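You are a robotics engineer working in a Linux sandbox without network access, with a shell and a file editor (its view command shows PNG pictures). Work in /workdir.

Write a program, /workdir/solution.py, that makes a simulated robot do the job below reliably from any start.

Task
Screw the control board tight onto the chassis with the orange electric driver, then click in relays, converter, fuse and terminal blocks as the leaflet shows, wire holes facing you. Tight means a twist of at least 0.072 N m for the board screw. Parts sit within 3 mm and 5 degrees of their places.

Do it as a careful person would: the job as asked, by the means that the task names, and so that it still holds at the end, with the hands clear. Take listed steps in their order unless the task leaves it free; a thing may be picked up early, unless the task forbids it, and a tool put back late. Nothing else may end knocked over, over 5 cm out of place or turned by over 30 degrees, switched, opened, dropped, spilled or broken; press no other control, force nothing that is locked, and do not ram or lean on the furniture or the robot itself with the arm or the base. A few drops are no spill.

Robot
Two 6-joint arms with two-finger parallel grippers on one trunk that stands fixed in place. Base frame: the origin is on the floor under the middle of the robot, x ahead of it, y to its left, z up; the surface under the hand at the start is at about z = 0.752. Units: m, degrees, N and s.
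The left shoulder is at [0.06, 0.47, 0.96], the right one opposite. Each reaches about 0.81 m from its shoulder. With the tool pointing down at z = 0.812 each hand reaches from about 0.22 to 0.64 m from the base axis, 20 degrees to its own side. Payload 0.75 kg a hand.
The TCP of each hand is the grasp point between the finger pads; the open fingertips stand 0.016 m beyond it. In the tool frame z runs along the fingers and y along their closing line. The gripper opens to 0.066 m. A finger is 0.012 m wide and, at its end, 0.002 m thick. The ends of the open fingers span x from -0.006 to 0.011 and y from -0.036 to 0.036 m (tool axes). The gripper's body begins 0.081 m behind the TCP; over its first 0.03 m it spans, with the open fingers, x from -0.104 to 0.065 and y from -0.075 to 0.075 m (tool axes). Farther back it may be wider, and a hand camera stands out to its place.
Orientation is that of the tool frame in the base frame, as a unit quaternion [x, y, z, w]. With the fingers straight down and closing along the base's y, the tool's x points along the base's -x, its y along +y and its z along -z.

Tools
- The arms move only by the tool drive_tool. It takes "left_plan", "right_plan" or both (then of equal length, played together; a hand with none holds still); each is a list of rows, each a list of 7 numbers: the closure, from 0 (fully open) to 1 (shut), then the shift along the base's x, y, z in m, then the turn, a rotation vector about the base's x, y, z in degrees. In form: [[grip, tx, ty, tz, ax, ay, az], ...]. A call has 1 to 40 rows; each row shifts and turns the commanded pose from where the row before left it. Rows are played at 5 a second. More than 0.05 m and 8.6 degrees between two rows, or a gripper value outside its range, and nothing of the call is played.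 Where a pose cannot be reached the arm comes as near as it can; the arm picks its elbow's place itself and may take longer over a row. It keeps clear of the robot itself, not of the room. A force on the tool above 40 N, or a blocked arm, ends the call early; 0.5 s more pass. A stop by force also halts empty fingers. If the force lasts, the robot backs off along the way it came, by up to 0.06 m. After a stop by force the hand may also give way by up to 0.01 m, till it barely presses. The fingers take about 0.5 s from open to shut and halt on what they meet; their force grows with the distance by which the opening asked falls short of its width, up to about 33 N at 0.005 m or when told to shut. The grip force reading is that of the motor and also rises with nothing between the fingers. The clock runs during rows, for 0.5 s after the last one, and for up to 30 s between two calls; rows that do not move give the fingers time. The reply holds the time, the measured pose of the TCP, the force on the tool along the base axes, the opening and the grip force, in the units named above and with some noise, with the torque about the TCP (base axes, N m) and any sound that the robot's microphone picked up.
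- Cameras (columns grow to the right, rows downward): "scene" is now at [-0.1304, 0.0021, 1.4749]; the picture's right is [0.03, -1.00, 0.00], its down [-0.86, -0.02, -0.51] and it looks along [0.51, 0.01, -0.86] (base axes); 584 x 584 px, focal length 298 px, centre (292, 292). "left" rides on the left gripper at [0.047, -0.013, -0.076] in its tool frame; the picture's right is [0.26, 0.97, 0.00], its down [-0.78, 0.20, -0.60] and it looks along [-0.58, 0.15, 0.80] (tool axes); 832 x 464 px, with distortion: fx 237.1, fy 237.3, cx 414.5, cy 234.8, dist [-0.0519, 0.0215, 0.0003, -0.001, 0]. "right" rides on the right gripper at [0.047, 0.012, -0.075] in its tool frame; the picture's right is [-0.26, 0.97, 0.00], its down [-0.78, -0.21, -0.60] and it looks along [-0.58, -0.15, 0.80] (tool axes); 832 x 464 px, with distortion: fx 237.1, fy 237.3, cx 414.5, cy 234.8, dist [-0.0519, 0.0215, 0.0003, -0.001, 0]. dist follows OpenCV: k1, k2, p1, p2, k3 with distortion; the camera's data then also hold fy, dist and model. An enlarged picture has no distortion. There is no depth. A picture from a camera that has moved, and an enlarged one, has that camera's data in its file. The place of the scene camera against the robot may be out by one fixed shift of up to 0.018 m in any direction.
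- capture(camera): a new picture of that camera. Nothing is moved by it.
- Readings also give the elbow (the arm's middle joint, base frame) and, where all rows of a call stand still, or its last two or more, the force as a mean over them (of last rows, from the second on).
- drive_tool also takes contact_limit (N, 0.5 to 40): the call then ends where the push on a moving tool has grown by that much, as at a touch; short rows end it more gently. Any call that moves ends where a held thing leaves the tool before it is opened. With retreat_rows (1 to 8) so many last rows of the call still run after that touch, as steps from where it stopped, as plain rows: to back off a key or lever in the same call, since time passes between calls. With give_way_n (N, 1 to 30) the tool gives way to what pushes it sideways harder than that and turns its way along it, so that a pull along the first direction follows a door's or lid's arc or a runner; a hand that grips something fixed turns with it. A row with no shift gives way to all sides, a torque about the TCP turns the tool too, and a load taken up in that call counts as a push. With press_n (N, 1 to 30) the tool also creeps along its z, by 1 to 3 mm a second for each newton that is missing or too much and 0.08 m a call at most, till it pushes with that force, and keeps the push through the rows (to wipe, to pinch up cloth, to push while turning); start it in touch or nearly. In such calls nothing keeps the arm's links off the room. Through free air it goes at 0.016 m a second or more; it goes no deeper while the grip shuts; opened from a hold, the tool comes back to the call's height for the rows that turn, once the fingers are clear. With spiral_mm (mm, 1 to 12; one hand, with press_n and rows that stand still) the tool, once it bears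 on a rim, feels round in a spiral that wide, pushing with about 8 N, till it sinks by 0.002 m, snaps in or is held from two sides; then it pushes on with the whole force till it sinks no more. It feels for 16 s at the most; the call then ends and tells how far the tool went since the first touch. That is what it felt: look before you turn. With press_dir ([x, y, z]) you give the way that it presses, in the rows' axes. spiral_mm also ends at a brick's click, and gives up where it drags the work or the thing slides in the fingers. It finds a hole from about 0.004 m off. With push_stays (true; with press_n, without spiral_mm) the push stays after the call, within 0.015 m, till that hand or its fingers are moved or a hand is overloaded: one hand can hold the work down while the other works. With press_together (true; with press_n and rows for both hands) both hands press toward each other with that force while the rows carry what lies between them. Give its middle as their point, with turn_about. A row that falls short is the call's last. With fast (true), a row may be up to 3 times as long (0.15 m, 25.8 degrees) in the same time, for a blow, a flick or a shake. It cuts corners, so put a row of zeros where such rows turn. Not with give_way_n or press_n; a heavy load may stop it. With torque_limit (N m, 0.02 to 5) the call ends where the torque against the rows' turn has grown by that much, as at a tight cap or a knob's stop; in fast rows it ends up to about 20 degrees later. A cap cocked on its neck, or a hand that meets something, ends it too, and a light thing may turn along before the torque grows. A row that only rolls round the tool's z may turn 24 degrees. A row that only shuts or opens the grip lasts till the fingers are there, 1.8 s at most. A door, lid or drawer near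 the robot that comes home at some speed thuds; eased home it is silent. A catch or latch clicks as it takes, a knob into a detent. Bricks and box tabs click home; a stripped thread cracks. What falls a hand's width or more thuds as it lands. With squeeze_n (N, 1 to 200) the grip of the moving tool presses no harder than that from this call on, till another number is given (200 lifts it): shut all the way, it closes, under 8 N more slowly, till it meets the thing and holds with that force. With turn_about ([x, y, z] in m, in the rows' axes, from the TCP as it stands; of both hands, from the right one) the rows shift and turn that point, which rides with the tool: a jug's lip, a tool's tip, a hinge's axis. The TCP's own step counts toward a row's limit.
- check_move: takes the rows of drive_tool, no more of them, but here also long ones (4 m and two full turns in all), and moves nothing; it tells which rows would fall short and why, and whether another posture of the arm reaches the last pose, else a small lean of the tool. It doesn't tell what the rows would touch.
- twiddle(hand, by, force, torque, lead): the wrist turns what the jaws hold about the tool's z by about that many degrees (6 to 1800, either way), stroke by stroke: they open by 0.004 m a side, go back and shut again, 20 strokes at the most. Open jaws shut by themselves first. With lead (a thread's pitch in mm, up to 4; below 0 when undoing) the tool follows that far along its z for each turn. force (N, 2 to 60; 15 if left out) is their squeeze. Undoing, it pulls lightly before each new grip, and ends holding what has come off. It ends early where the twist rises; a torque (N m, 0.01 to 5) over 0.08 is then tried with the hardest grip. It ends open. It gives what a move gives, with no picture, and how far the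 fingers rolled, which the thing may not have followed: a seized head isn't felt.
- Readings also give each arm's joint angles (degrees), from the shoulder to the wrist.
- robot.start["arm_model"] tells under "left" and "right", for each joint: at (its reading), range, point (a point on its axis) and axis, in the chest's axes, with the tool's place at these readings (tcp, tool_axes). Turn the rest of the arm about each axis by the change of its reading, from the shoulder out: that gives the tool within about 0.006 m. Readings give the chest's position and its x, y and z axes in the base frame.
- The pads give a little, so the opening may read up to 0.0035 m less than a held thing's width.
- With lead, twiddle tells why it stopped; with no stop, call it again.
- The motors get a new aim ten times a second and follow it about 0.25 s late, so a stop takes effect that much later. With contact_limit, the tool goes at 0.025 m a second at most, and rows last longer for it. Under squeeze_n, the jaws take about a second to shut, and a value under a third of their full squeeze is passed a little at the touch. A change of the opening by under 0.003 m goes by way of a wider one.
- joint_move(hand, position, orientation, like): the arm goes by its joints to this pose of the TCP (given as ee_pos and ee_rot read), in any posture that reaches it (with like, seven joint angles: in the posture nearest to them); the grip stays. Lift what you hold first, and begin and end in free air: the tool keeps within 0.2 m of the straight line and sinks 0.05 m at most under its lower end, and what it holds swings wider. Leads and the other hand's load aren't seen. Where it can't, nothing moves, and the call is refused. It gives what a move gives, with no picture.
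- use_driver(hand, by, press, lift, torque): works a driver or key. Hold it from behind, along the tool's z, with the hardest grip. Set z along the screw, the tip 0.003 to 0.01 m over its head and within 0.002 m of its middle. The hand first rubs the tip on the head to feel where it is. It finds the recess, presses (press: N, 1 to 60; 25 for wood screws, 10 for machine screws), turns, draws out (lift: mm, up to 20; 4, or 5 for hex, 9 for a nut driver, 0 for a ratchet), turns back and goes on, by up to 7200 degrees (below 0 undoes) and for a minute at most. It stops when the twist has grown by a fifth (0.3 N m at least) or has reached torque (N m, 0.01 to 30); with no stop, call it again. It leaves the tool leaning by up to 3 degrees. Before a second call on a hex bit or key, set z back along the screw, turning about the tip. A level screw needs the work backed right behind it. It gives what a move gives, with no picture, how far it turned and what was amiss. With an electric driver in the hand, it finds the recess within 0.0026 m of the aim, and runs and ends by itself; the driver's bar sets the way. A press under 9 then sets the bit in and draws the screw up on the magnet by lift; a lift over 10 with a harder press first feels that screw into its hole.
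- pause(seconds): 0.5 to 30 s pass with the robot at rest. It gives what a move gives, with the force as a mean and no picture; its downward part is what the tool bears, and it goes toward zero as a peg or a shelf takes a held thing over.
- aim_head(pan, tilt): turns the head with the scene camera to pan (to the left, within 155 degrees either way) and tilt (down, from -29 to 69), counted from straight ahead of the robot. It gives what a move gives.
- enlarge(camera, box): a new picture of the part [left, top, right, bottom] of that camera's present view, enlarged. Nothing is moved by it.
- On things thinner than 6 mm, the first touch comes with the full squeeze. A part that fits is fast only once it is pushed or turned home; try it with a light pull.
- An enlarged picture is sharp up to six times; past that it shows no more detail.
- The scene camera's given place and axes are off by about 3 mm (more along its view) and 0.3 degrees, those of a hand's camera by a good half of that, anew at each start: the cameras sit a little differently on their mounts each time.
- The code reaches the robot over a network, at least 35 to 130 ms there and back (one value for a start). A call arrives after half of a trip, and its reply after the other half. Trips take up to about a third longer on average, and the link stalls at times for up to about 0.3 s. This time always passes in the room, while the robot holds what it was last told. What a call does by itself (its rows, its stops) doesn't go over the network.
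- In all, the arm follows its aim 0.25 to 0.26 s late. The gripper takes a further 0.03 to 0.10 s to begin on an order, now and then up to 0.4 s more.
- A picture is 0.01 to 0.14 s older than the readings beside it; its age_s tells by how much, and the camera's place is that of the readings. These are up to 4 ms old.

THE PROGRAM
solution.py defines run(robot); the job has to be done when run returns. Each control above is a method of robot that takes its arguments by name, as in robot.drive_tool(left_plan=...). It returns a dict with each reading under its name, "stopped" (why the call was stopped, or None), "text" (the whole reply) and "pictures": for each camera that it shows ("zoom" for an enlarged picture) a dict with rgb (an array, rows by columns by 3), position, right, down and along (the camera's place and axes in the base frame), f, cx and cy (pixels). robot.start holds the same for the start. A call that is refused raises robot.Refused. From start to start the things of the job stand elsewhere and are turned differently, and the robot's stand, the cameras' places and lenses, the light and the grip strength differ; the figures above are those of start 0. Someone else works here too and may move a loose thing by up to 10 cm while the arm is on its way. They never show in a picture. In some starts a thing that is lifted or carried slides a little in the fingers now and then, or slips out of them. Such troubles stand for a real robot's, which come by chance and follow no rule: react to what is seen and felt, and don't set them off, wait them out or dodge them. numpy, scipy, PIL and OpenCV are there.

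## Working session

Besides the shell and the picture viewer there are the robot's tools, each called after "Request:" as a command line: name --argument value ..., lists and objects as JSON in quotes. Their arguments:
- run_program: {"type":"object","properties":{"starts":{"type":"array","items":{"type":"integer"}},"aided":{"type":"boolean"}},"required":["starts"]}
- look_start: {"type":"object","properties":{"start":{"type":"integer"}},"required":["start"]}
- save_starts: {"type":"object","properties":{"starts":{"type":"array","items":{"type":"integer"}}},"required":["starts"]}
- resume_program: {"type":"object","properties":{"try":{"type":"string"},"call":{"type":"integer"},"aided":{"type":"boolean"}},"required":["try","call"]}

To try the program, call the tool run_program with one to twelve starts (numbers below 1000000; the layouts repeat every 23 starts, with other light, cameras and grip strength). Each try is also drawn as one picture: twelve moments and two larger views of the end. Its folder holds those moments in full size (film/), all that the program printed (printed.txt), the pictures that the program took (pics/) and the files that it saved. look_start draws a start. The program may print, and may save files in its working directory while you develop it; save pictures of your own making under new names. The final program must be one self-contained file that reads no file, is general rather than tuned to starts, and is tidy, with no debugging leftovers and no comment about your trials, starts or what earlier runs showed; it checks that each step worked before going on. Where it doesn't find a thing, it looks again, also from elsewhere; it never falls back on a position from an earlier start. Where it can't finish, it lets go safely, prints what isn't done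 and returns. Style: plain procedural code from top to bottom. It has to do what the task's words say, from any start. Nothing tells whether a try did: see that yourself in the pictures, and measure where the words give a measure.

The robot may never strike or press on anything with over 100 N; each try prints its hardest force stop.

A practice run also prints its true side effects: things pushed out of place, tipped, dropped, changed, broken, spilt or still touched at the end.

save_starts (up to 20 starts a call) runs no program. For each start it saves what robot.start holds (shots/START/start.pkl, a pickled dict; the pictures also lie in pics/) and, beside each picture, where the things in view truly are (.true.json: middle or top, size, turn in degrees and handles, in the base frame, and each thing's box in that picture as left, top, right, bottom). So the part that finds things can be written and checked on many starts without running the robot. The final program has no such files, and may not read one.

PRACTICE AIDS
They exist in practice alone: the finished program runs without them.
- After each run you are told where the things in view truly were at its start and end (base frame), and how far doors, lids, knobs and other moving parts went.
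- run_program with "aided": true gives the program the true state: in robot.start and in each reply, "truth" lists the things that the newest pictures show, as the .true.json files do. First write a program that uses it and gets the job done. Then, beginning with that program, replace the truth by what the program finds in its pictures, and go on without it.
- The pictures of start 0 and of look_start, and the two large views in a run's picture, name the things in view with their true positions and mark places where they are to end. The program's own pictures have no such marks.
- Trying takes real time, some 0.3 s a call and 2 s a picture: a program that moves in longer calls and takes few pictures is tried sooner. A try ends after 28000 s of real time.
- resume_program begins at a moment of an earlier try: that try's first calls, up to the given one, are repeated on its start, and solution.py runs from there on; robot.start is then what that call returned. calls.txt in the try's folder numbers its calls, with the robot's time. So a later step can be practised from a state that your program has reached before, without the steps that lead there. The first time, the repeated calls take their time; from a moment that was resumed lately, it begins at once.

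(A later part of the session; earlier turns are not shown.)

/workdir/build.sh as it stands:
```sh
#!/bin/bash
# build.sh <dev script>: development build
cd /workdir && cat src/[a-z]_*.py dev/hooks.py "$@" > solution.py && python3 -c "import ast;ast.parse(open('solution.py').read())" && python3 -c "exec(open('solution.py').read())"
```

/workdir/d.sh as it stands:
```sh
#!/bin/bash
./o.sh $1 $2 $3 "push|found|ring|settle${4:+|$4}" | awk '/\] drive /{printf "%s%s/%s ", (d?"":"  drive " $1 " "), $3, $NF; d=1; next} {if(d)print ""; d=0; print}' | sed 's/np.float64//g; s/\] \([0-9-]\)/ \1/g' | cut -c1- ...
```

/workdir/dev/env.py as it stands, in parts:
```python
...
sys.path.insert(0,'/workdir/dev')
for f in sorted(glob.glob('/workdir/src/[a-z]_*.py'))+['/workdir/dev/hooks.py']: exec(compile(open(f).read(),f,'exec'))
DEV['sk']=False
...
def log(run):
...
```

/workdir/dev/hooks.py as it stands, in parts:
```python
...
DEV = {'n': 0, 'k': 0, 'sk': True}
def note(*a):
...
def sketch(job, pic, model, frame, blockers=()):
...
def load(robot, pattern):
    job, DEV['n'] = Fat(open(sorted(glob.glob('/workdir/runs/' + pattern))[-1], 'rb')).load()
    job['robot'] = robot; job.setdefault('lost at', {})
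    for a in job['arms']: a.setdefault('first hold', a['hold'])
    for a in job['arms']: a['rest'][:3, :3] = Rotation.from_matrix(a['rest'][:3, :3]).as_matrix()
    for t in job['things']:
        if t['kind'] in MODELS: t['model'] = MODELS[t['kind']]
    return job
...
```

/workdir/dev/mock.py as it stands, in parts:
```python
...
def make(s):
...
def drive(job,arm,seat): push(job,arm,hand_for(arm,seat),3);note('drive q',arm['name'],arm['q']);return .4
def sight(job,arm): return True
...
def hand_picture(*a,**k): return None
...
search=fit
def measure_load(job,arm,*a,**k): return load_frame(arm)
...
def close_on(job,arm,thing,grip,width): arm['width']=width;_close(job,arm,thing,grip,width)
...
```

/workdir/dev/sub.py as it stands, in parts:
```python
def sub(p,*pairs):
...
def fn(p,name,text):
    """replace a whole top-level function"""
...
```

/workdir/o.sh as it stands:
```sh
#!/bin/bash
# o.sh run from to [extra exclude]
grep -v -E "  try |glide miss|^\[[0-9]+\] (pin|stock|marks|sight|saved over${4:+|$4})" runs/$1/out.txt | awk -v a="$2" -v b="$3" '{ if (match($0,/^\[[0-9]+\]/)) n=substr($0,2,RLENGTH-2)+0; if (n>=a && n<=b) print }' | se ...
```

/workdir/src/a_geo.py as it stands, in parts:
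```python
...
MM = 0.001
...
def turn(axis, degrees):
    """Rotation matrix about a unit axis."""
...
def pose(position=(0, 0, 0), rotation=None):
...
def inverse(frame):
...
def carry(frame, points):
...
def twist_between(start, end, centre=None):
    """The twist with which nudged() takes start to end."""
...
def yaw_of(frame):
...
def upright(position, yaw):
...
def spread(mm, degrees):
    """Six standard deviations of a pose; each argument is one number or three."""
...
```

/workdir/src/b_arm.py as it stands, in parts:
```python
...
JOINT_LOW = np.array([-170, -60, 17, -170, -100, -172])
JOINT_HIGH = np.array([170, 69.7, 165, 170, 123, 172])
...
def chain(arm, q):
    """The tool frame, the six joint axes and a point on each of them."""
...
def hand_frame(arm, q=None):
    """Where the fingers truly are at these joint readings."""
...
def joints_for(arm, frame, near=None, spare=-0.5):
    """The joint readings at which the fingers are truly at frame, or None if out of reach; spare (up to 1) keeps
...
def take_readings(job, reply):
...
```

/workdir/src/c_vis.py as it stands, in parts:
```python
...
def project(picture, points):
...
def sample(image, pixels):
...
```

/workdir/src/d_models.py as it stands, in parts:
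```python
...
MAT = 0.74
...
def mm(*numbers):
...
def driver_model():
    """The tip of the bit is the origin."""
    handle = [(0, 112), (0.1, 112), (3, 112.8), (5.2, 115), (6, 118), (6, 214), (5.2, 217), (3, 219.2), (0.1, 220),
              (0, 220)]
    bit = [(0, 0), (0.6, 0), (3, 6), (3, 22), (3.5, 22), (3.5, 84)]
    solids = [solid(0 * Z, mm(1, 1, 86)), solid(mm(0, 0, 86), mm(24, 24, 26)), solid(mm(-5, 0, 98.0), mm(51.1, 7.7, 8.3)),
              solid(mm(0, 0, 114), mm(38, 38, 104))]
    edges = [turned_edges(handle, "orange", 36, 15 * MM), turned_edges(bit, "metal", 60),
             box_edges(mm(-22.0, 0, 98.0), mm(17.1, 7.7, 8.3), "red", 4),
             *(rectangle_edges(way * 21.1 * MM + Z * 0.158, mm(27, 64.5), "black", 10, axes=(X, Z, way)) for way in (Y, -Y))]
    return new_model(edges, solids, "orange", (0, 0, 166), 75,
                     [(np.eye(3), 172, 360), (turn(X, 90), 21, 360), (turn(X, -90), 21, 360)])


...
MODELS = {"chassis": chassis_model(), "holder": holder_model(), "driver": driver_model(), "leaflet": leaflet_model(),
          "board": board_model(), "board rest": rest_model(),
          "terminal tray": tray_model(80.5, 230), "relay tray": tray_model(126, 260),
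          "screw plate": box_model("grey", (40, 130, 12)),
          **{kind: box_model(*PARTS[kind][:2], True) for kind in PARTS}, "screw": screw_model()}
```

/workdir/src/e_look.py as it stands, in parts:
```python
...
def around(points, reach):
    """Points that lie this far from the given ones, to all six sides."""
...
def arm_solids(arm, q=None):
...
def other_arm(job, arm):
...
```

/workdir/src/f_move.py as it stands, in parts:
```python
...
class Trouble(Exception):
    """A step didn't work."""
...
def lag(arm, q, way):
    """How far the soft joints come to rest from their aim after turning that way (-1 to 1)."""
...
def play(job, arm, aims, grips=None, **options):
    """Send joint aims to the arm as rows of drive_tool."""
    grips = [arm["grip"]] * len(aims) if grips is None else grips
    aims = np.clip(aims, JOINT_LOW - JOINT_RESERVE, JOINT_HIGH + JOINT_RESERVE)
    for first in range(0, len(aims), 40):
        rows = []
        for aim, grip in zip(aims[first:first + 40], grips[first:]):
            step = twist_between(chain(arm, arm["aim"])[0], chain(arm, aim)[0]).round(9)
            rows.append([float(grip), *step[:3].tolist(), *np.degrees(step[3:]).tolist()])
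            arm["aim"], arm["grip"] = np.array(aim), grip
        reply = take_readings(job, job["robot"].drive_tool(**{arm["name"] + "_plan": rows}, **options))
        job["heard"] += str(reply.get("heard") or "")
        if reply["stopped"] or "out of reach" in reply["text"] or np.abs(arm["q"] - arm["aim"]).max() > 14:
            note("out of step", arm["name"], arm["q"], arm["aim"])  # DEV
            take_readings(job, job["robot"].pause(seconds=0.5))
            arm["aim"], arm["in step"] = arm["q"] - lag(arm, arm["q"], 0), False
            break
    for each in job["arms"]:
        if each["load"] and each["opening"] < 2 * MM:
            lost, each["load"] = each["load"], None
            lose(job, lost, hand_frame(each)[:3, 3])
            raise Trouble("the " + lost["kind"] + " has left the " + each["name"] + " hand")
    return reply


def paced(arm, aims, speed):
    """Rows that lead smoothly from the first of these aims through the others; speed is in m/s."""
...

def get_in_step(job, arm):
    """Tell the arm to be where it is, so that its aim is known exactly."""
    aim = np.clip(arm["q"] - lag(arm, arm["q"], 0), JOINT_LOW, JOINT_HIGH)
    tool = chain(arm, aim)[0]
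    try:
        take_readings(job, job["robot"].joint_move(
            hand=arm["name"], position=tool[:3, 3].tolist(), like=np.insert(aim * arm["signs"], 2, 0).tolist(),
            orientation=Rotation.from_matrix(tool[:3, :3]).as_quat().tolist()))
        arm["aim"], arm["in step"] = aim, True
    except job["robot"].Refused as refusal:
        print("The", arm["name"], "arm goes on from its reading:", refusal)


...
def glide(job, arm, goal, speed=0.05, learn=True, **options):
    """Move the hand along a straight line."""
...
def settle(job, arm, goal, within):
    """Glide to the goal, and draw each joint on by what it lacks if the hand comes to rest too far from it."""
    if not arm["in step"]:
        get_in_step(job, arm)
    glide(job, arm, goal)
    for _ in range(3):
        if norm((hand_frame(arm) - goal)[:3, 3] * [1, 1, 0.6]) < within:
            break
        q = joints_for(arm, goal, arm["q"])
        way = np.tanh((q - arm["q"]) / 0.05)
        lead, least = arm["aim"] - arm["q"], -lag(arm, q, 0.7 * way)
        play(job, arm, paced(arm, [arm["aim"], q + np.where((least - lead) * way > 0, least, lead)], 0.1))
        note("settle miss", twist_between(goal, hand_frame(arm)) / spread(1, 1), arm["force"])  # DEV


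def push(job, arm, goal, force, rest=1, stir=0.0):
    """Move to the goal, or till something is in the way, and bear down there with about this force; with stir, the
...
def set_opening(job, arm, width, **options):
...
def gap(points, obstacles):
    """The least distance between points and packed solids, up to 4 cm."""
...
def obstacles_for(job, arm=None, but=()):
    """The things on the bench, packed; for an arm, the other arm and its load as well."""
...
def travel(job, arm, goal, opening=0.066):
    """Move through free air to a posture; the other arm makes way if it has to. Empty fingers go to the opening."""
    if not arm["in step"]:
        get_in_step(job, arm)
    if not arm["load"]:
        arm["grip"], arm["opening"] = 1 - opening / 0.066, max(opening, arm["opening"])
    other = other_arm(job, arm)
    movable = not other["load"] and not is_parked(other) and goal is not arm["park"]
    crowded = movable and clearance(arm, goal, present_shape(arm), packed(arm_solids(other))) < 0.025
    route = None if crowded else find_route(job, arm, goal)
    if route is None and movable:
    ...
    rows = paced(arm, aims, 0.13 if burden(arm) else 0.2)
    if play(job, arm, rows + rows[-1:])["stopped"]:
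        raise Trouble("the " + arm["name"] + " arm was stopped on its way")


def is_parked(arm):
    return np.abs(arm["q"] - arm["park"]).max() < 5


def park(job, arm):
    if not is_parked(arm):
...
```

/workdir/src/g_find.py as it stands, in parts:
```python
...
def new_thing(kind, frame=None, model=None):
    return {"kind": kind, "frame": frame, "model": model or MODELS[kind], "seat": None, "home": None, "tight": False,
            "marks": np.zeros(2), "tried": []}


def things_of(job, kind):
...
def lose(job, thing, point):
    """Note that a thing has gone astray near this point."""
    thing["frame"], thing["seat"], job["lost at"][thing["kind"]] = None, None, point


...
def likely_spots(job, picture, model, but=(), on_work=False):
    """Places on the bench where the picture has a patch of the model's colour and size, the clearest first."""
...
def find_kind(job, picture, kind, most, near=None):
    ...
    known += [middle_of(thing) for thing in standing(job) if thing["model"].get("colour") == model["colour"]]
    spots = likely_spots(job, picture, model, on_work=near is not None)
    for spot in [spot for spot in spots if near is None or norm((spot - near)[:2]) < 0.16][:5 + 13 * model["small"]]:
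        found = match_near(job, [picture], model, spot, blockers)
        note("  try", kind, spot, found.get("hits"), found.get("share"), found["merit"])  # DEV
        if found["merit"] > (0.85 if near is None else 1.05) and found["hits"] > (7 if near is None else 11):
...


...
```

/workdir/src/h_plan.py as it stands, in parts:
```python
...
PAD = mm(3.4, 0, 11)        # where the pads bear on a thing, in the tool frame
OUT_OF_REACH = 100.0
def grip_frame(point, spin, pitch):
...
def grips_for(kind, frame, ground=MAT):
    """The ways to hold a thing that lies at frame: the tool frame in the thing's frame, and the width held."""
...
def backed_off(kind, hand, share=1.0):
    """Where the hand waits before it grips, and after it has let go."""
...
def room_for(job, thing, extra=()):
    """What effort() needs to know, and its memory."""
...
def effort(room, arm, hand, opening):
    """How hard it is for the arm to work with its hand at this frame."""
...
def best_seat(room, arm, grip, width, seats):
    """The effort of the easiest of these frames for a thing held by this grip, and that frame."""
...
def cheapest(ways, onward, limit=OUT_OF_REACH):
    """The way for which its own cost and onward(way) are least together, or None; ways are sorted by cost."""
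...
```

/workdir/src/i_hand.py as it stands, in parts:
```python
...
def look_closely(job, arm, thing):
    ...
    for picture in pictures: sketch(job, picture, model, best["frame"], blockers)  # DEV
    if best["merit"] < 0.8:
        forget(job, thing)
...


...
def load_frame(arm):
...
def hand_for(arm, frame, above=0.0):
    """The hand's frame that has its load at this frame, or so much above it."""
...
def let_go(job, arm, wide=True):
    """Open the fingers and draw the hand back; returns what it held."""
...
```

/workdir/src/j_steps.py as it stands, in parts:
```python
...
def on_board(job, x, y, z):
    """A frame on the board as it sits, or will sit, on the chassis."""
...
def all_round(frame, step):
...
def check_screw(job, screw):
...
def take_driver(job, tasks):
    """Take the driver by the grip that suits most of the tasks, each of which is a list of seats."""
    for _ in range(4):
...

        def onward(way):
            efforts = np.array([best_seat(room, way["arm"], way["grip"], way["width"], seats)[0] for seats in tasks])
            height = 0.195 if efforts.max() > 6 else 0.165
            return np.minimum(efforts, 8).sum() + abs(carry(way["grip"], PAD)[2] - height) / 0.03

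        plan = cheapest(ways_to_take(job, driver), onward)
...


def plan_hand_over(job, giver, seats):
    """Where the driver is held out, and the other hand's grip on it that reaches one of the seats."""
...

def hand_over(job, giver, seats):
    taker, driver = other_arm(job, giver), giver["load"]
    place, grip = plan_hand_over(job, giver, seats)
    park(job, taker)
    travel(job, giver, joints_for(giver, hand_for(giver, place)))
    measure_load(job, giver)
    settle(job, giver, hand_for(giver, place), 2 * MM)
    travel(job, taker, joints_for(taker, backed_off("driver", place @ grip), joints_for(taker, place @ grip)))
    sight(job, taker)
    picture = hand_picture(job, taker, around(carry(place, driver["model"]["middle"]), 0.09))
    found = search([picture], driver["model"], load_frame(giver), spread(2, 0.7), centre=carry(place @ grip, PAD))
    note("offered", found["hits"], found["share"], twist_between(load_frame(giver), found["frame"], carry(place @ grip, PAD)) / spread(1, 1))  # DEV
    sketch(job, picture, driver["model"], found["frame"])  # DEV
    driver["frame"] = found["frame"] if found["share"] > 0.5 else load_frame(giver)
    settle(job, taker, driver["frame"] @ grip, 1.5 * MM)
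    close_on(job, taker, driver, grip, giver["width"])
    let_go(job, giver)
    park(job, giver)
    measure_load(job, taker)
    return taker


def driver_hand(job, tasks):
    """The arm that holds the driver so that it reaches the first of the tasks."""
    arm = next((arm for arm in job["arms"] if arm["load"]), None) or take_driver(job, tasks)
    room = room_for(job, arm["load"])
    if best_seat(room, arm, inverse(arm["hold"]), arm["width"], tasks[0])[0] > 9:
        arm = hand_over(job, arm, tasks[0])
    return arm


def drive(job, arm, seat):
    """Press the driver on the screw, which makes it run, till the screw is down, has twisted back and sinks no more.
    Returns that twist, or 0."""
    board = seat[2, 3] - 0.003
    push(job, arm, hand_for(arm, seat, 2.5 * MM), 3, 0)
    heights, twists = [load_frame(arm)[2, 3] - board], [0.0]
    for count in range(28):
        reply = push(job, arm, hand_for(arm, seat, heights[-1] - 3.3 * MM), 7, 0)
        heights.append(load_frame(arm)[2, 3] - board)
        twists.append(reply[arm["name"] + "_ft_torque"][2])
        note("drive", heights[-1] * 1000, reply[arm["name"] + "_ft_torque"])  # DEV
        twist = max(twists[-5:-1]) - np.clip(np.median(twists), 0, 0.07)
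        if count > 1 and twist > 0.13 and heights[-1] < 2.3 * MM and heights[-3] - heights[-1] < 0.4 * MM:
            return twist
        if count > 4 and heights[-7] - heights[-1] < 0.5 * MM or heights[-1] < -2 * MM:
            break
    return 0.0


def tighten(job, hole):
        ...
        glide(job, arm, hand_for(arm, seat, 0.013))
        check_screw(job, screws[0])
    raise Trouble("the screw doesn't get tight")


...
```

```bash
cd /workdir && cat dev/sub.py && cat > /tmp/e.py <<'E'
import sys; sys.path.insert(0,'dev'); from sub import *
fn('src/f_move.py','get_in_step','''def get_in_step(job, arm, aim=None):
    """Tell the arm by its joints to be where it is, or at an aim close by, so that its aim is known exactly."""
    aim = np.clip(arm["q"] - lag(arm, arm["q"], 0) if aim is None else aim, JOINT_LOW, JOINT_HIGH)
    tool = chain(arm, aim)[0]
    try:
        take_readings(job, job["robot"].joint_move(
            hand=arm["name"], position=tool[:3, 3].tolist(), like=np.insert(aim * arm["signs"], 2, 0).tolist(),
            orientation=Rotation.from_matrix(tool[:3, :3]).as_quat().tolist()))
        arm["aim"], arm["in step"] = aim, True
    except job["robot"].Refused as refusal:
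        print("The", arm["name"], "arm goes on from its reading:", refusal)
''')
sub('src/f_move.py','''    if play(job, arm, rows + rows[-1:])["stopped"]:
        raise Trouble("the " + arm["name"] + " arm was stopped on its way")
''','''    play(job, arm, rows + rows[-1:])
    if not arm["in step"]:
        # Rows may end where the wrist is straight; a move by the joints gets past that.
        rows = rows[np.abs(rows - arm["q"]).max(1).argmin() + 2:] + rows[-1:]
        get_in_step(job, arm, rows[0])
        play(job, arm, rows)
    if np.abs(arm["q"] - goal).max() > 10:
        raise Trouble("the " + arm["name"] + " arm doesn't get to where it is sent")
''','''            raise Trouble("the " + lost["kind"] + " has left the " + each["name"] + " hand")
    return reply
''','''            raise Trouble("the " + lost["kind"] + " has left the " + each["name"] + " hand")
    if reply["stopped"] and "left the tool" not in reply["stopped"] and "contact_limit" not in options:
        raise Trouble("the " + arm["name"] + " arm has met something")
    return reply
''')
sub('src/i_hand.py','if best["merit"] < 0.8:','if best["merit"] < (1.0 if thing["kind"] == "screw" else 0.8):')
sub('src/g_find.py','''    spots = likely_spots(job, picture, model, on_work=near is not None)
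''','''    spots = likely_spots(job, picture, model, on_work=near is not None)
    if kind == "screw plate":
        spots = [spot for spot in spots if gap(spot[None], obstacles_for(job, but=things_of(job, "bench"))) > 0.008]
''','''"marks": np.zeros(2), "tried": []}''','''"marks": np.zeros(2), "tried": [], "shaken": False}''',
'''    thing["frame"], thing["seat"], job["lost at"][thing["kind"]] = None, None, point
''','''    thing.update(frame=None, seat=None, shaken=True)
    job["lost at"][thing["kind"]] = point
''')
sub('src/d_models.py','''                     [(np.eye(3), 172, 360), (turn(X, 90), 21, 360), (turn(X, -90), 21, 360)])''',
'''                     [(np.eye(3), 172, 360)] + [(turn(axis, 90), 21, 360) for axis in (X, -X, Y, -Y)])''')
fn('src/j_steps.py','plan_hand_over','''def plan_meeting(job, giver, ways):
    """Where the driver is best held out for one of the other hand's ways to grip it, and that grip."""
    taker, driver = other_arm(job, giver), giver["load"]
    room, best = room_for(job, driver), None
    ways = sorted(ways, key=lambda way: way["cost"])
    for x in (0.28, 0.36, 0.44):
        for place in all_round(pose((x, 0, MAT + 0.07)), 15):
            giving = effort(room, giver, hand_for(giver, place), 0.066)
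            if giving < (best["cost"] if best else OUT_OF_REACH):
                solids = arm_solids(dict(giver, opening=0.066), joints_for(giver, hand_for(giver, place)))
                beside = room_for(job, driver, [(centre, half + 5 * MM) for centre, half in solids])
                way = cheapest(ways, lambda way: giving + effort(beside, taker, place @ way["grip"], 0.066),
                               best["cost"] if best else OUT_OF_REACH)
                best = dict(way, place=place) if way else best
    if best is None:
        raise Trouble("the hands can't meet at the driver")
    note("meeting", best["cost"], best["place"][:3, 3], yaw_of(best["place"]), carry(best["grip"], PAD), best["grip"][:3, 2])  # DEV
    return best["place"], best["grip"]


def hold_out(job, giver, ways):
    """Hold the driver out to the other hand, which comes close in one of these ways to grip it, and looks at it.
    Returns that grip and the picture."""
    taker, driver = other_arm(job, giver), giver["load"]
    place, grip = plan_meeting(job, giver, ways)
    park(job, taker)
    travel(job, giver, joints_for(giver, hand_for(giver, place)))
    measure_load(job, giver)
    settle(job, giver, hand_for(giver, place), 2 * MM)
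    travel(job, taker, joints_for(taker, backed_off("driver", place @ grip), joints_for(taker, place @ grip)))
    sight(job, taker)
    picture = hand_picture(job, taker, around(carry(place, Z * 0.15), 0.09))
    found = search([picture], driver["model"], load_frame(giver), spread(2, 0.7), centre=carry(place @ grip, PAD))
    note("offered", found["hits"], found["share"], twist_between(load_frame(giver), found["frame"], carry(place @ grip, PAD)) / spread(1, 1))  # DEV
    sketch(job, picture, driver["model"], found["frame"])  # DEV
    driver["frame"] = found["frame"] if found["share"] > 0.45 else load_frame(giver)
    return grip, picture
''')
fn('src/j_steps.py','hand_over','''def hand_over(job, giver, seats):
    """Pass the driver to the other hand, in a grip that reaches one of the seats."""
    taker, driver = other_arm(job, giver), giver["load"]
    room = room_for(job, driver)
    grip, _ = hold_out(job, giver, [{"cost": best_seat(room, taker, grip, width, seats)[0], "grip": grip}
                                    for grip, width in grips_for("driver", np.eye(4))])
    settle(job, taker, driver["frame"] @ grip, 1.5 * MM)
    close_on(job, taker, driver, grip, giver["width"])
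    let_go(job, giver)
    park(job, giver)
    measure_load(job, taker)
    return taker


def set_bar(job, arm):
    """See to it that the red end of the driver's bar sticks out, as it must for driving screws in. If the green end
    does, the other hand pinches it in, aslant, with its second finger on the handle just above the red end."""
    other, driver = other_arm(job, arm), arm["load"]
    aslant = pose(mm(3.5, 0, 109), turn(Y, 19))
    ways = [{"cost": abs(pitch - 85) / 15, "grip": aslant @ grip_frame(0 * Z, spin, pitch)}
            for spin in (90, 270) for pitch in (65, 75, 85, 95)]
    for _ in range(4):
        grip, picture = hold_out(job, arm, ways)
        points = carry(driver["frame"], [mm(x, 0, 102) for x in (-26, 26, -18, 18)])
        colours = np.log(sample(picture["rgb"], project(picture, points)) + 10)
        redness = colours[:, 0] - colours[:, 1]
        note("bar", redness)  # DEV
        if redness[1::2].sum() > redness[::2].sum():
            arm["hold"] = arm["hold"] @ upright(0 * Z, 180)
        elif redness[0] < 0.5:
            settle(job, other, driver["frame"] @ grip, 1.5 * MM)
            play(job, other, [other["aim"]] * 8, np.minimum(np.arange(1, 9) * 0.06, 0.31))
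            set_opening(job, other, 0.066)
            glide(job, other, backed_off("driver", hand_frame(other)), learn=False)
        if redness[:2].max() >= 0.5:
            driver["shaken"] = False
            park(job, other)
            return
    raise Trouble("the driver's bar isn't set to drive screws in")
''')
sub('src/j_steps.py','''    room = room_for(job, arm["load"])
    if best_seat(''','''    if arm["load"]["shaken"]:
        set_bar(job, arm)
    room = room_for(job, arm["load"])
    if best_seat(''')
fn('src/j_steps.py','drive','''def drive(job, arm, seat):
    """Press the driver on the screw, which makes it run, till the screw is down on the board and twists back clearly
    more than the joints' friction could feign. Returns that twist, or 0."""
    board = seat[2, 3] - 0.003
    push(job, arm, hand_for(arm, seat, 2.5 * MM), 3, 0)
    heights, twists = [load_frame(arm)[2, 3] - board], [0.0]
    for count in range(28):
        reply = push(job, arm, hand_for(arm, seat, heights[-1] - 3.3 * MM), 7, 0)
        twist = twists[-1] - np.clip(np.median(twists), 0, 0.07)
        if twist > 0.18 and heights[-1] < 2 * MM:
            return twist
        if twist < -0.25 or heights[-1] < -2 * MM or count > 5 and heights[-7] - heights[-1] < 0.5 * MM:
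            break
        heights.append(load_frame(arm)[2, 3] - board)
        twists.append(reply[arm["name"] + "_ft_torque"][2])
        note("drive", heights[-1] * 1000, reply[arm["name"] + "_ft_torque"])  # DEV
    return 0.0
''')
sub('src/j_steps.py','''        check_screw(job, screws[0])
    raise Trouble''','''        check_screw(job, screws[0])
    arm["load"]["shaken"] = True
    raise Trouble''')
sub('dev/hooks.py',"        if t['kind'] in MODELS: t['model']","        t.setdefault('shaken', t['kind'] in job['lost at'])\n        if t['kind'] in MODELS: t['model']")
E
python3 /tmp/e.py && cat dev/mdrv.py dev/mock.py
```

```text
def sub(p,*pairs):
    s=open('/workdir/'+p).read()
    for a,b in zip(pairs[::2],pairs[1::2]):
        assert s.count(a)==1,(p,a,s.count(a))
        s=s.replace(a,b)
    open('/workdir/'+p,'w').write(s)
import re
def fn(p,name,text):
    """replace a whole top-level function"""
    s=open('/workdir/'+p).read()
    m=re.search(r'^def '+name+r'\(.*?(?=\n\n\n|\n*\Z)',s,re.S|re.M);assert m,name
    s=s[:m.start()]+text.strip('\n')+s[m.end():] if text else s[:m.start()].rstrip('\n')+s[m.end():]
    open('/workdir/'+p,'w').write(s)
__name__='x'
exec(open('/workdir/dev/mock.py').read())
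def drive(job,arm,seat):
    push(job,arm,hand_for(arm,seat),3);R.append('%s %.2f w%d'%(arm['name'][0],gravity_levers(arm,arm['q'])[1],arm['q'][4]));return .4
_c=close_on
def close_on(job,arm,thing,grip,width):
    _c(job,arm,thing,grip,width);R.append('[%s p%d h%d %.2f]'%(arm['name'][0],round(180-lean_of(grip)),round(carry(grip,PAD)[2]*1000),gravity_levers(arm,arm['q'])[1]))
_f=find_route
def find_route(job,arm,goal):
    r=_f(job,arm,goal)
    if r is not None and burden(arm) and strength_left(arm,arm['q'],2.5)<0.08: R.append('D' if np.allclose(r[1],drawn_in(arm,arm['q'])) else 'noD')
    return r
for s in map(int,sys.argv[1:]):
    job=make(s);R=[];b=things_of(job,'board')[0];b['frame']=on_board(job,0,0,0);b['seat']='c'
    for x,h in zip(things_of(job,'screw'),SCREW_HOLES): x['seat'],x['frame']=h,on_board(job,*h,-11)
    o=io.StringIO()
    with contextlib.redirect_stdout(o):
        for st in steps_of(job)[9:14]: attempt(job,*st)
    print(s,b['frame'][:2,3],' | '.join(R),[l[13:] for l in o.getvalue().split('\n') if l.startswith('While')][:2],flush=True)
"""whole job on a kinematic stand-in, vision stubbed: checks reach, routes and plans"""
exec(open('/workdir/dev/env.py').read())
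import io,contextlib,traceback
NAMES={'white converter':'converter','red fuse carrier':'fuse','board screw':'screw','control board':'board','control chassis':'chassis','electric cross screwdriver':'driver'}
class Mock:
    class Refused(Exception): pass
    def __init__(s,start): s.start=start;s.r={'t':0};s.rows=0;s.calls=0
def truth_of(s):
    T={}
    for c in ['scene','left','right']:
        for t in json.load(open(f'/workdir/shots/{s}/pics/000_{c}.true.json'))['things']:
            if 'centre' in t: T[t['name'],tuple(t['centre'])]=t
    return list(T.values())
def make(s):
    robot=Mock(pickle.load(open(f'/workdir/shots/{s}/start.pkl','rb')));job=new_job(robot);rng=np.random.default_rng(s+int(os.environ.get('SEED',0))*100)
    job['things'][0]['model']={'solids':[solid(0*Z,(3,3,MAT)),solid(0 * Z, (2 * DECK_FRONT, 1.3, DECK_TOP))]}
    for t in truth_of(s):
        k=NAMES.get(t['name'],t['name'])
        L=[x for x in things_of(job,k) if x['frame'] is None]
        if not L: continue
        z={'board':.7616,'chassis':.752,'driver':.746}.get(k,t['foot_top_z'][0])
        f=upright([*t['centre'][:2],z],t['yaw']+90)
        if k=='screw' and t['tilt']>45: f=upright([*t['centre'][:2],z+.004],rng.uniform(0,360))@pose(rotation=turn(Y,82))@pose(-Z*.012)
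        L[0]['frame']=f;L[0]['marks']=np.ones(2)
    c,d=things_of(job,'chassis')[0],things_of(job,'driver')[0]
    if c['frame'] is None: c['frame']=pose(d['frame'][:3,3]+mm(-141,288,6))
    d['frame']=pose(c['frame'][:3,3]+mm(145.5,-288,-6))
    things_of(job,'holder')[0]['frame']=pose(d['frame'][:3,3]+mm(0,-43,-6))
    things_of(job,'leaflet')[0]['frame']=pose(c['frame'][:3,3]+mm(255,40,-12))
    things_of(job,'board rest')[0]['frame']=shifted(things_of(job,'board')[0]['frame'],-Z*.0216)
    for i,x in enumerate(things_of(job,'screw')):
        if x['frame'] is None: x['frame']=upright(c['frame'][:3,3]+mm(-150+20*i,-230-75*i,-8),rng.uniform(0,360))@pose(rotation=turn(Y,82))@pose(-Z*.012)
    for x in job['things']:
        if x['frame'] is None and x['kind'] in PARTS: x['frame']=upright(c['frame'][:3,3]+mm(-50,-500,-12),20);x['marks']=np.ones(2)
    g=bench_grid(.004,MAT+.003);job['bench']=np.uint8((g[...,0]>c['frame'][0,3]-.2)&(np.abs(g[...,1]-c['frame'][1,3])<.65))
    job['bare']=np.uint8(np.min([distances(g.reshape(-1,3),packed([b]))[0] for b in solids_of(standing(job)[1:])],0).reshape(g.shape[:2])>.004)
    for a in job['arms']:
        a['error']=rng.normal(size=len(ERROR_SIGMA))*ERROR_SIGMA*.6;a['q']=a['park'].copy();a['aim']=a['q'].copy();a['in step']=True
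    return job
WORST=[]
def play(job,arm,aims,grips=None,**o):
    r=job['robot'];r.rows+=len(aims);r.calls+=1
    for a in aims:
        st=twist_between(chain(arm,arm['aim'])[0],chain(arm,a)[0]);assert norm(st[:3])<.05 and np.degrees(norm(st[3:]))<8.6,st
        arm['aim']=np.array(a)
    if grips: arm['grip']=grips[-1]
    arm['q']=arm['aim'].copy();arm['opening']=arm['width'] if arm['grip']==1 else (1-arm['grip'])*.066
    job['heard']='snap'
    return {'stopped':None}
def lag(a,q,w): return np.zeros(6)
def push(job,arm,goal,force,rest=1,stir=0):
    q=joints_for(arm,goal,arm['q'])
    if q is None: raise Trouble('push reach')
    return play(job,arm,paced(arm,[arm['aim'],q],.02)+[q]*2)
def drive(job,arm,seat): push(job,arm,hand_for(arm,seat),3);note('drive q',arm['name'],arm['q']);return .4
def sight(job,arm): return True
def survey(job):
    for a in job['arms']: park(job,a)
def look_closely(job,arm,thing): return None
def hand_picture(*a,**k): return None
def fit(p,m,f,*a,**k): return {'frame':f,'share':1,'hits':99,'shown':99}
search=fit
def measure_load(job,arm,*a,**k): return load_frame(arm)
def see_seated(job,thing,seat,sigma): thing['frame']=seat;return np.zeros(6)
def save(*a): pass
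measure_tip=forget=hole_is_empty=save
_close=close_on
def close_on(job,arm,thing,grip,width): arm['width']=width;_close(job,arm,thing,grip,width)
_watch=watch
def watch(job,arm,*a):
    w=_watch(job,arm,*a)
    if w is None: print('While: no watcher',arm['load']['kind'])
    return w
if __name__=='__main__':
  for s in map(int,sys.argv[1:]):
    job=make(s);o=io.StringIO();t0=time.time();steps=steps_of(job)[3:]
    with contextlib.redirect_stdout(o):
        try:
            for st in steps:
                note('STEP',st[0],time.time()-t0)
                try: st[1](job,*st[2:])
                except Trouble as e: print('While',st[0],e);tidy_up(job)
            stand_down(job)
        except Exception: print('While crash',traceback.format_exc()[-500:].replace('\n','|'))
    L=o.getvalue().split('\n');open('/tmp/mock_%d.txt'%s,'w').write(o.getvalue())
    costs=[(float(l.split('cost ')[1].split()[0]),l.split('plan ')[1].split(' [')[0]) for l in L if '] plan ' in l]
    print(s,things_of(job,'chassis')[0]['frame'][:2,3],'cpu %.0f sim %.0f'%(time.time()-t0,job['robot'].rows*.2+job['robot'].calls*.65),'stops',sum('] plan ' in l and 'stop None' not in l for l in L),'over',sum('hand over' in l for l in L),[c for c in costs if c[0]>6],*[l[5:] for l in L if l.startswith('While')],sep=' | ',flush=True)
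```

```bash
cd /workdir && cat > /tmp/e.py <<'E'
import sys; sys.path.insert(0,'dev'); from sub import *
sub('src/f_move.py','''    if reply["stopped"] and "left the tool" not in reply["stopped"] and "contact_limit" not in options:
        raise Trouble("the " + arm["name"] + " arm has met something")
    return reply
''','''    return reply


def check_free(arm, reply):
    """Make sure that a move through free air met nothing."""
    if reply["stopped"] and "left the tool" not in reply["stopped"]:
        raise Trouble("the " + arm["name"] + " arm was stopped on its way")
''','''    glide(job, arm, goal)
    for _ in range(3):''','''    check_free(arm, glide(job, arm, goal))
    for _ in range(3):''','''        play(job, arm, paced(arm, [arm["aim"], q + np.where((least - lead) * way > 0, least, lead)], 0.1))
''','''        aim = q + np.where((least - lead) * way > 0, least, lead)
        check_free(arm, play(job, arm, paced(arm, [arm["aim"], aim], 0.1)))
''','''    play(job, arm, rows + rows[-1:])
    if not arm["in step"]:''','''    check_free(arm, play(job, arm, rows + rows[-1:]))
    if not arm["in step"]:''','''        play(job, arm, rows)
    if np.abs''','''        check_free(arm, play(job, arm, rows))
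    if np.abs''')
sub('dev/mock.py',"if grips: arm","if grips is not None: arm","'hand over' in l","'meeting' in l")
E
python3 /tmp/e.py; grep -h "\] seated" runs/02[2578]_*/out.txt | grep -v "screw" | python3 -c "
import sys,re,collections,numpy as np
D=collections.defaultdict(list)
for l in sys.stdin:
    m=re.match(r'\[\d+\] seated (.*?) (\d+) (\S+) \[(.*)\]',l);D[m[1]].append([float(m[2]),float(m[3]),*map(float,m[4].split())])
np.set_printoptions(precision=2,suppress=True)
for k,v in D.items(): v=np.array(v);print(k,len(v),v[:,:2].min(0),np.abs(v[:,2:]).max(0))
"
cat > dev/mbar.py <<'E'
__name__='x'
exec(open('/workdir/dev/mock.py').read())
for s in map(int,sys.argv[1:]):
    job=make(s);b=things_of(job,'board')[0];b['frame']=on_board(job,0,0,0);b['seat']='c'
    aslant = pose(mm(3.5, 0, 109), turn(Y, 19))
    ways = [{"cost": abs(pitch - 85) / 15, "grip": aslant @ grip_frame(0 * Z, spin, pitch)} for spin in (90, 270) for pitch in (55, 65, 75, 85, 95)]
    print(carry(ways[2]['grip'],PAD+Y*.033),carry(ways[2]['grip'],PAD-Y*.033))
    for arm in job['arms']:
      for h in (135,165,195):
        R=[]
        for spin in (0,90,180,270):
          for p in (55,85):
            arm['load']=things_of(job,'driver')[0];arm['hold']=inverse(grip_frame(mm(0,0,h),spin,p));arm['width']=.042
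            o=io.StringIO()
            try:
                with contextlib.redirect_stdout(o): plan_meeting(job,arm,ways)
                R.append(o.getvalue().split()[2])
            except Trouble: R.append('-')
        print(s,arm['name'],h,*R,flush=True)
      arm['load']=None
E
time python3 dev/mbar.py 2
```

```text
driver 20 [90.    0.37] [2.79 4.43 2.97 1.48 1.36 2.22]
blue relay 18 [46.    0.82] [0.32 0.73 0.76 2.2  1.22 0.74]
yellow relay 18 [35.   0.7] [0.28 0.77 0.6  1.82 1.82 0.61]
converter 9 [113.    0.9] [0.26 0.31 0.41 0.58 0.78 0.5 ]
board 11 [715.     0.78] [0.63 0.76 0.65 0.27 0.58 0.18]
fuse 8 [117.     0.87] [0.39 0.27 0.5  1.3  1.43 0.52]
green terminal block 8 [85.    0.73] [0.34 0.27 0.38 0.87 0.84 0.76]
grey terminal block 8 [87.    0.77] [0.41 0.27 0.28 0.9  1.08 0.7 ]
orange terminal block 7 [66.    0.78] [0.32 0.3  0.23 0.8  1.31 0.6 ]
[-0.03  0.    0.12] [ 0.03 -0.    0.1 ]
2 left 135 - - - - 2.44 - - -
2 left 165 2.38 - 1.56 1.9 1.57 1.83 1.59 1.93
2 left 195 1.44 1.83 1.53 1.92 1.44 1.83 1.55 1.94
2 right 135 - - - - 2.41 - - -
2 right 165 2.36 - 1.57 1.93 1.55 1.83 1.54 1.91
2 right 195 1.43 1.83 1.54 1.94 1.42 1.83 1.51 1.92
real	0m21.785s
user	0m21.886s
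sys	0m0.092s
```

```bash
cd /workdir && cat > /tmp/e.py <<'E'
import sys; sys.path.insert(0,'dev'); from sub import *
sub('src/j_steps.py','''            height = 0.195 if efforts.max() > 6 else 0.165
            return np.minimum(efforts, 8).sum() + abs(carry(way["grip"], PAD)[2] - height) / 0.03
''','''            height, leeway = (0.195, 0.015) if efforts.max() > 6 or driver["shaken"] else (0.165, 0.03)
            return np.minimum(efforts, 8).sum() + abs(carry(way["grip"], PAD)[2] - height) / leeway
''','''    """Take the driver by the grip that suits most of the tasks, each of which is a list of seats."""''',
'''    """Take the driver by the grip that suits most of the tasks, each of which is a list of seats; high up, if the
    other hand will need room on it."""''')
E
python3 /tmp/e.py; sed -i 's/(0.195, 0.015) if efforts.max() > 6 or driver\["shaken"\] else (0.165, 0.03)/(0.195, 0.01) if driver["shaken"] else (0.195 if efforts.max() > 6 else 0.165, 0.03)/' src/j_steps.py; grep -n leeway src/j_steps.py; echo '{"resume":"028_start71/job_0330_trouble.pkl","tidy":true,"upto":14}' > dev/cfg.json; ./build.sh dev/full.py; sed -n 328,333p runs/028_start71/calls.txt | cut -c1-100
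```

```text
169:            height, leeway = (0.195, 0.01) if driver["shaken"] else (0.195 if efforts.max() > 6 else 0.165, 0.03)
170:            return np.minimum(efforts, 8).sum() + abs(carry(way["grip"], PAD)[2] - height) / leeway
328 438.7 s enlarge
329 442.0 s drive_tool
330 443.1 s pause
331 444.0 s joint_move
332 448.5 s drive_tool
333 449.3 s joint_move
```

Request:
resume_program --try "028_start71" --call 330 --aided true

```text
start 71: the program ran to its end; ended at 651 s after 131 calls; force stops 0; side effects: none; picture: runs/029_start71/film.png
truly, at the start (base frame, m): control board middle [0.351, 0.364, 0.775], turned -96.0 degrees; board screw middle [0.389, -0.276, 0.747], turned 98.0 degrees; board screw middle [0.262, -0.013, 0.75], turned 18.0 degrees; board screw middle [0.574, -0.071, 0.75], turned -171.0 degrees; blue relay middle [0.57, 0.473, 0.761], turned 161.0 degrees; yellow relay middle [0.51, 0.415, 0.761], turned 158.0 degrees; yellow relay middle [0.566, 0.252, 0.757], turned 103.0 degrees; blue relay middle [0.597, -0.001, 0.757], turned -41.0 degrees; white converter middle [0.425, 0.638, 0.749], turned -74.0 degrees; red fuse carrier middle [0.605, 0.174, 0.753], turned 163.0 degrees; grey terminal block middle [0.302, -0.048, 0.751], turned 101.0 degrees; green terminal block middle [0.296, -0.378, 0.751], turned 133.0 degrees; orange terminal block middle [0.359, -0.106, 0.751], turned -35.0 degrees; control chassis middle [0.43, 0.1, 0.765], turned -90.0 degrees; electric cross screwdriver middle [0.574, -0.188, 0.899], turned -90.0 degrees; way bar (green end pushed in: it drives in; red: o middle [0.569, -0.188, 0.848], slid to 0.005 (shut -0.005, open 0.005)
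truly, at the end (base frame, m): control board middle [0.429, 0.1, 0.785], turned -90.0 degrees; board screw middle [0.493, 0.0, 0.766], turned -164.0 degrees; board screw middle [0.367, 0.2, 0.766], turned 137.0 degrees; blue relay middle [0.57, 0.473, 0.761], turned 161.0 degrees; yellow relay middle [0.51, 0.415, 0.761], turned 158.0 degrees; yellow relay middle [0.566, 0.252, 0.757], turned 103.0 degrees; blue relay middle [0.597, -0.001, 0.757], turned -41.0 degrees; white converter middle [0.425, 0.638, 0.749], turned -74.0 degrees; red fuse carrier middle [0.605, 0.174, 0.753], turned 163.0 degrees; grey terminal block middle [0.302, -0.048, 0.751], turned 101.0 degrees; green terminal block middle [0.296, -0.378, 0.751], turned 133.0 degrees; orange terminal block middle [0.35, -0.121, 0.747], turned -33.0 degrees; board rest middle [0.351, 0.364, 0.75], turned -96.0 degrees
truly, parts that move: way bar (green end pushed in: it drives in; red: o slides from -5 (shut) to 5 (open) mm: 5 at the start, -5 to 5 on the way, 5 at the end; electric cross screwdriver shaft turns from 0 (shut) to 360 (open) degrees: -0 at the start, -12076.7 to -0 on the way, -12076.7 at the end
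done 14 of 14
```

```bash
cd /workdir; ./d.sh 029_start71 330 470 "pin|sight|stock|try|marks|dab|deeper|glide" | cut -c1-220; python3 - <<'E'
import sys; sys.path.insert(0,'/workdir/dev')
from env import *
for l in log('029_start71'):
    r=l[3]
    if 360<l[0]<380 and 'left_ee_pos' in r: print(l[0],l[1],r['left_opening'],r['left_finger_force'],r['left_contact_force'],r['right_contact_force'],r.get('heard'))
E
```

```text
[345] STEP 12 tighten the screw at (63, 100)
[345] driver plan right 8.08 [0. 0. 0.2 85 [100.0]
[349] close driver 108 108 1.23 [-6.83 2.28 6.63 1.24 -1.1 0.69]
[351] near 204 0.995 0.929 [0.08 0.42 1.09 -0.19 0.93 -0.04]
[355] opening 41.6 42 [0.2 0.32 -0.76 -0.18 -0.09 -0.19]
[356] meeting 1.93 [0.28 0. 0.81 0 [0. 0. 0.11] [-0.03 -1. -0.08]
[360] load 185 0.853 [-0.37 -0.04 -0.51 -0.29 0.68 0.14] tip [-0.19 0.5 -2.81]
[364] offered 84 0.832 [0.18 -1.67 0.67 0.08 -0.11 0.17]
[364] bar [0.04 -0.83 1.06 -0.88]
 # 367 drive_tool {'heard': 'click'}
[369] meeting 1.93 [0.28 0. 0.81 0 [0. 0. 0.11] [-0.03 -1. -0.08]
[373] load 199 0.909 [-0.1 -0.07 -0.04 -0. -0.1 0.09] tip [-0.12 0.23 0.31]
[377] offered 96 0.914 [0.49 -1.9 -0.38 0.25 -0.33 0.23]
[377] bar [1.09 0.03 1.06 -0.79]
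[378] meeting 1.81 [0.28 0. 0.81 0 [0. 0. 0.14] [-0. -0.71 -0.71]
[381] load 194 0.886 [-0.04 -0.03 0.07 0.13 -0.01 -0.01] tip [-0.05 -0.08 0.1 ]
[385] offered 138 0.879 [0.08 -1.57 0.02 0.27 -0.14 0.52]
[389] opening 41.6 42 [-1.6 -1.14 -0.09 0.04 -0.21 -0.38]
[394] load 216 0.809 [0.39 -0.42 -1.48 -0.28 -0.05 -0.23] tip [0.3 -0.33 -1.39]
[401] load 312 0.78 [-0.11 0.51 1.75 0.64 0.29 0.07] tip [0.37 -0.42 1.26]
[406] load 284 0.734 [0.1 -0.04 -0.24 0.24 0.04 0.22] tip [0.17 -0.09 -0.3 ]
[408] tip 137 0.77 [-0.35 0.62 -0.33]
  drive [411 7.35/-0.08 7.07/0.02 6.5/-0.02 5.48/-0.06 5.28/-0.04 4.96/0.02 4.42/0.02 4.1/-0.08 3.8/0.05 3.28/0.08 2.92/-0.08 2.41/0.01 2.06/-0.05 1.69/0.48] 
The screw at (63, 100) is tight: it twists back with 0.48 N m.
[426] saved step13 t=590 cpu=13
[426] STEP 13 put the driver back
[426] meeting 1.14 [0.44 0. 0.81 0 [0. 0. 0.2] [0. 0.71 -0.71]
[430] load 239 0.789 [0.35 -0.66 -0.03 0.1 0.73 0.58] tip [1.55 0.14 -1.23]
[435] offered 55 0.775 [-0.11 0.29 -1.2 -0. 0.59 1.23]
[438] opening 41.6 42 [0.95 -0.55 -0.73 0.08 0.22 0.12]
[443] load 223 0.835 [-0.5 -0.6 -0.66 0.67 0.16 0.13] tip [-0.12 -1.88 -1.05]
[447] load 231 0.799 [-0.85 0.15 0.17 -0.13 0.09 -0.3 ] tip [-0.65 -0.27 -0.05]
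[451] load 208 0.73 [0.45 0.19 -0.03 -0.14 -0.1 -0.11] tip [0.21 0.26 0.22]
[460] seated driver 264 0.817 [0.49 -0.66 -2.08 1.16 0.05 0.75]
[460] saved step14 t=646 cpu=18
[461] saved end t=651 cpu=18
361 drive_tool 0.066 0.1 [0.1, 0.7, 0.9] [1.0, 0.6, -1.9] None
362 drive_tool 0.066 0.0 [-0.1, -0.3, 1.6] [0.3, 0.3, -1.6] None
365 drive_tool 0.066 0.0 [-1.4, 1.4, 1.0] [-0.7, -0.3, -1.9] None
366 drive_tool 0.066 0.0 [0.0, 0.4, -1.9] [0.4, 0.2, -1.5] None
367 drive_tool 0.0478 8.0 [0.1, 1.4, 0.4] [1.3, -0.9, -2.0] click
368 drive_tool 0.0658 0.0 [0.5, -0.5, -1.3] [-0.6, 0.1, -1.7] None
369 drive_tool 0.0658 0.0 [1.6, -1.1, -2.8] [-0.2, -0.2, -2.7] None
370 drive_tool 0.0658 0.0 [0.6, 0.6, -1.3] [-0.7, -0.4, -3.8] None
371 drive_tool 0.0658 0.1 [-0.4, 0.6, -1.1] [0.0, -0.1, -5.2] None
374 drive_tool 0.0658 0.1 [0.6, -0.5, -0.7] [2.2, 1.8, -4.8] None
375 drive_tool 0.0658 0.0 [0.4, -0.6, 1.1] [1.7, 2.4, -4.7] None
378 drive_tool 0.0658 0.1 [-0.3, 0.3, -2.2] [1.4, 0.5, -4.3] None
379 drive_tool 0.0658 0.0 [0.8, 0.1, -1.8] [-1.3, -2.3, -3.4] None
```

```bash
cd /workdir && echo '{}' > dev/cfg.json && ./build.sh dev/full.py && (python3 dev/mock.py 2 & python3 dev/tsurvey.py '028_*'; wait)
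```

```text
2 | [0.43 0.1 ] | cpu 25 sim 613 | stops | 1 | over | 2 | []
028_start63 | [ 0.29 -0.61] | [1.   0.71] | 8.9s | [ 4.3 -0.9 -0. ] | leaflet [-22.2   1.6   0. ] yaw 1 lean 0/0 [0. 0.]
028_start70 | [ 0.34 -0.65] | [1.   0.67] | 6.6s | [-3.3  5.9 -0. ] | green terminal block [ 1.  -0.3  0. ] yaw 0 lean 0/0 [1.   0.44]
028_start71 | [ 0.23 -0.55] | [0.94 0.74] | 12.1s | [-2.7  5.2  0. ] | leaflet [-20.9   1.2   0. ] yaw 1 lean 0/0 [0. 0.] | yellow relay [-0.1  1.1  0.5] yaw 4 lean 0/0 [0.85 1.  ]
028_start74 | [ 0.28 -0.66] | [0.99 0.65] | 6.6s | [-0.6 -0.6  0. ] | leaflet [-21.8  -2.7   0. ] yaw -0 lean 0/0 [0. 0.]
```

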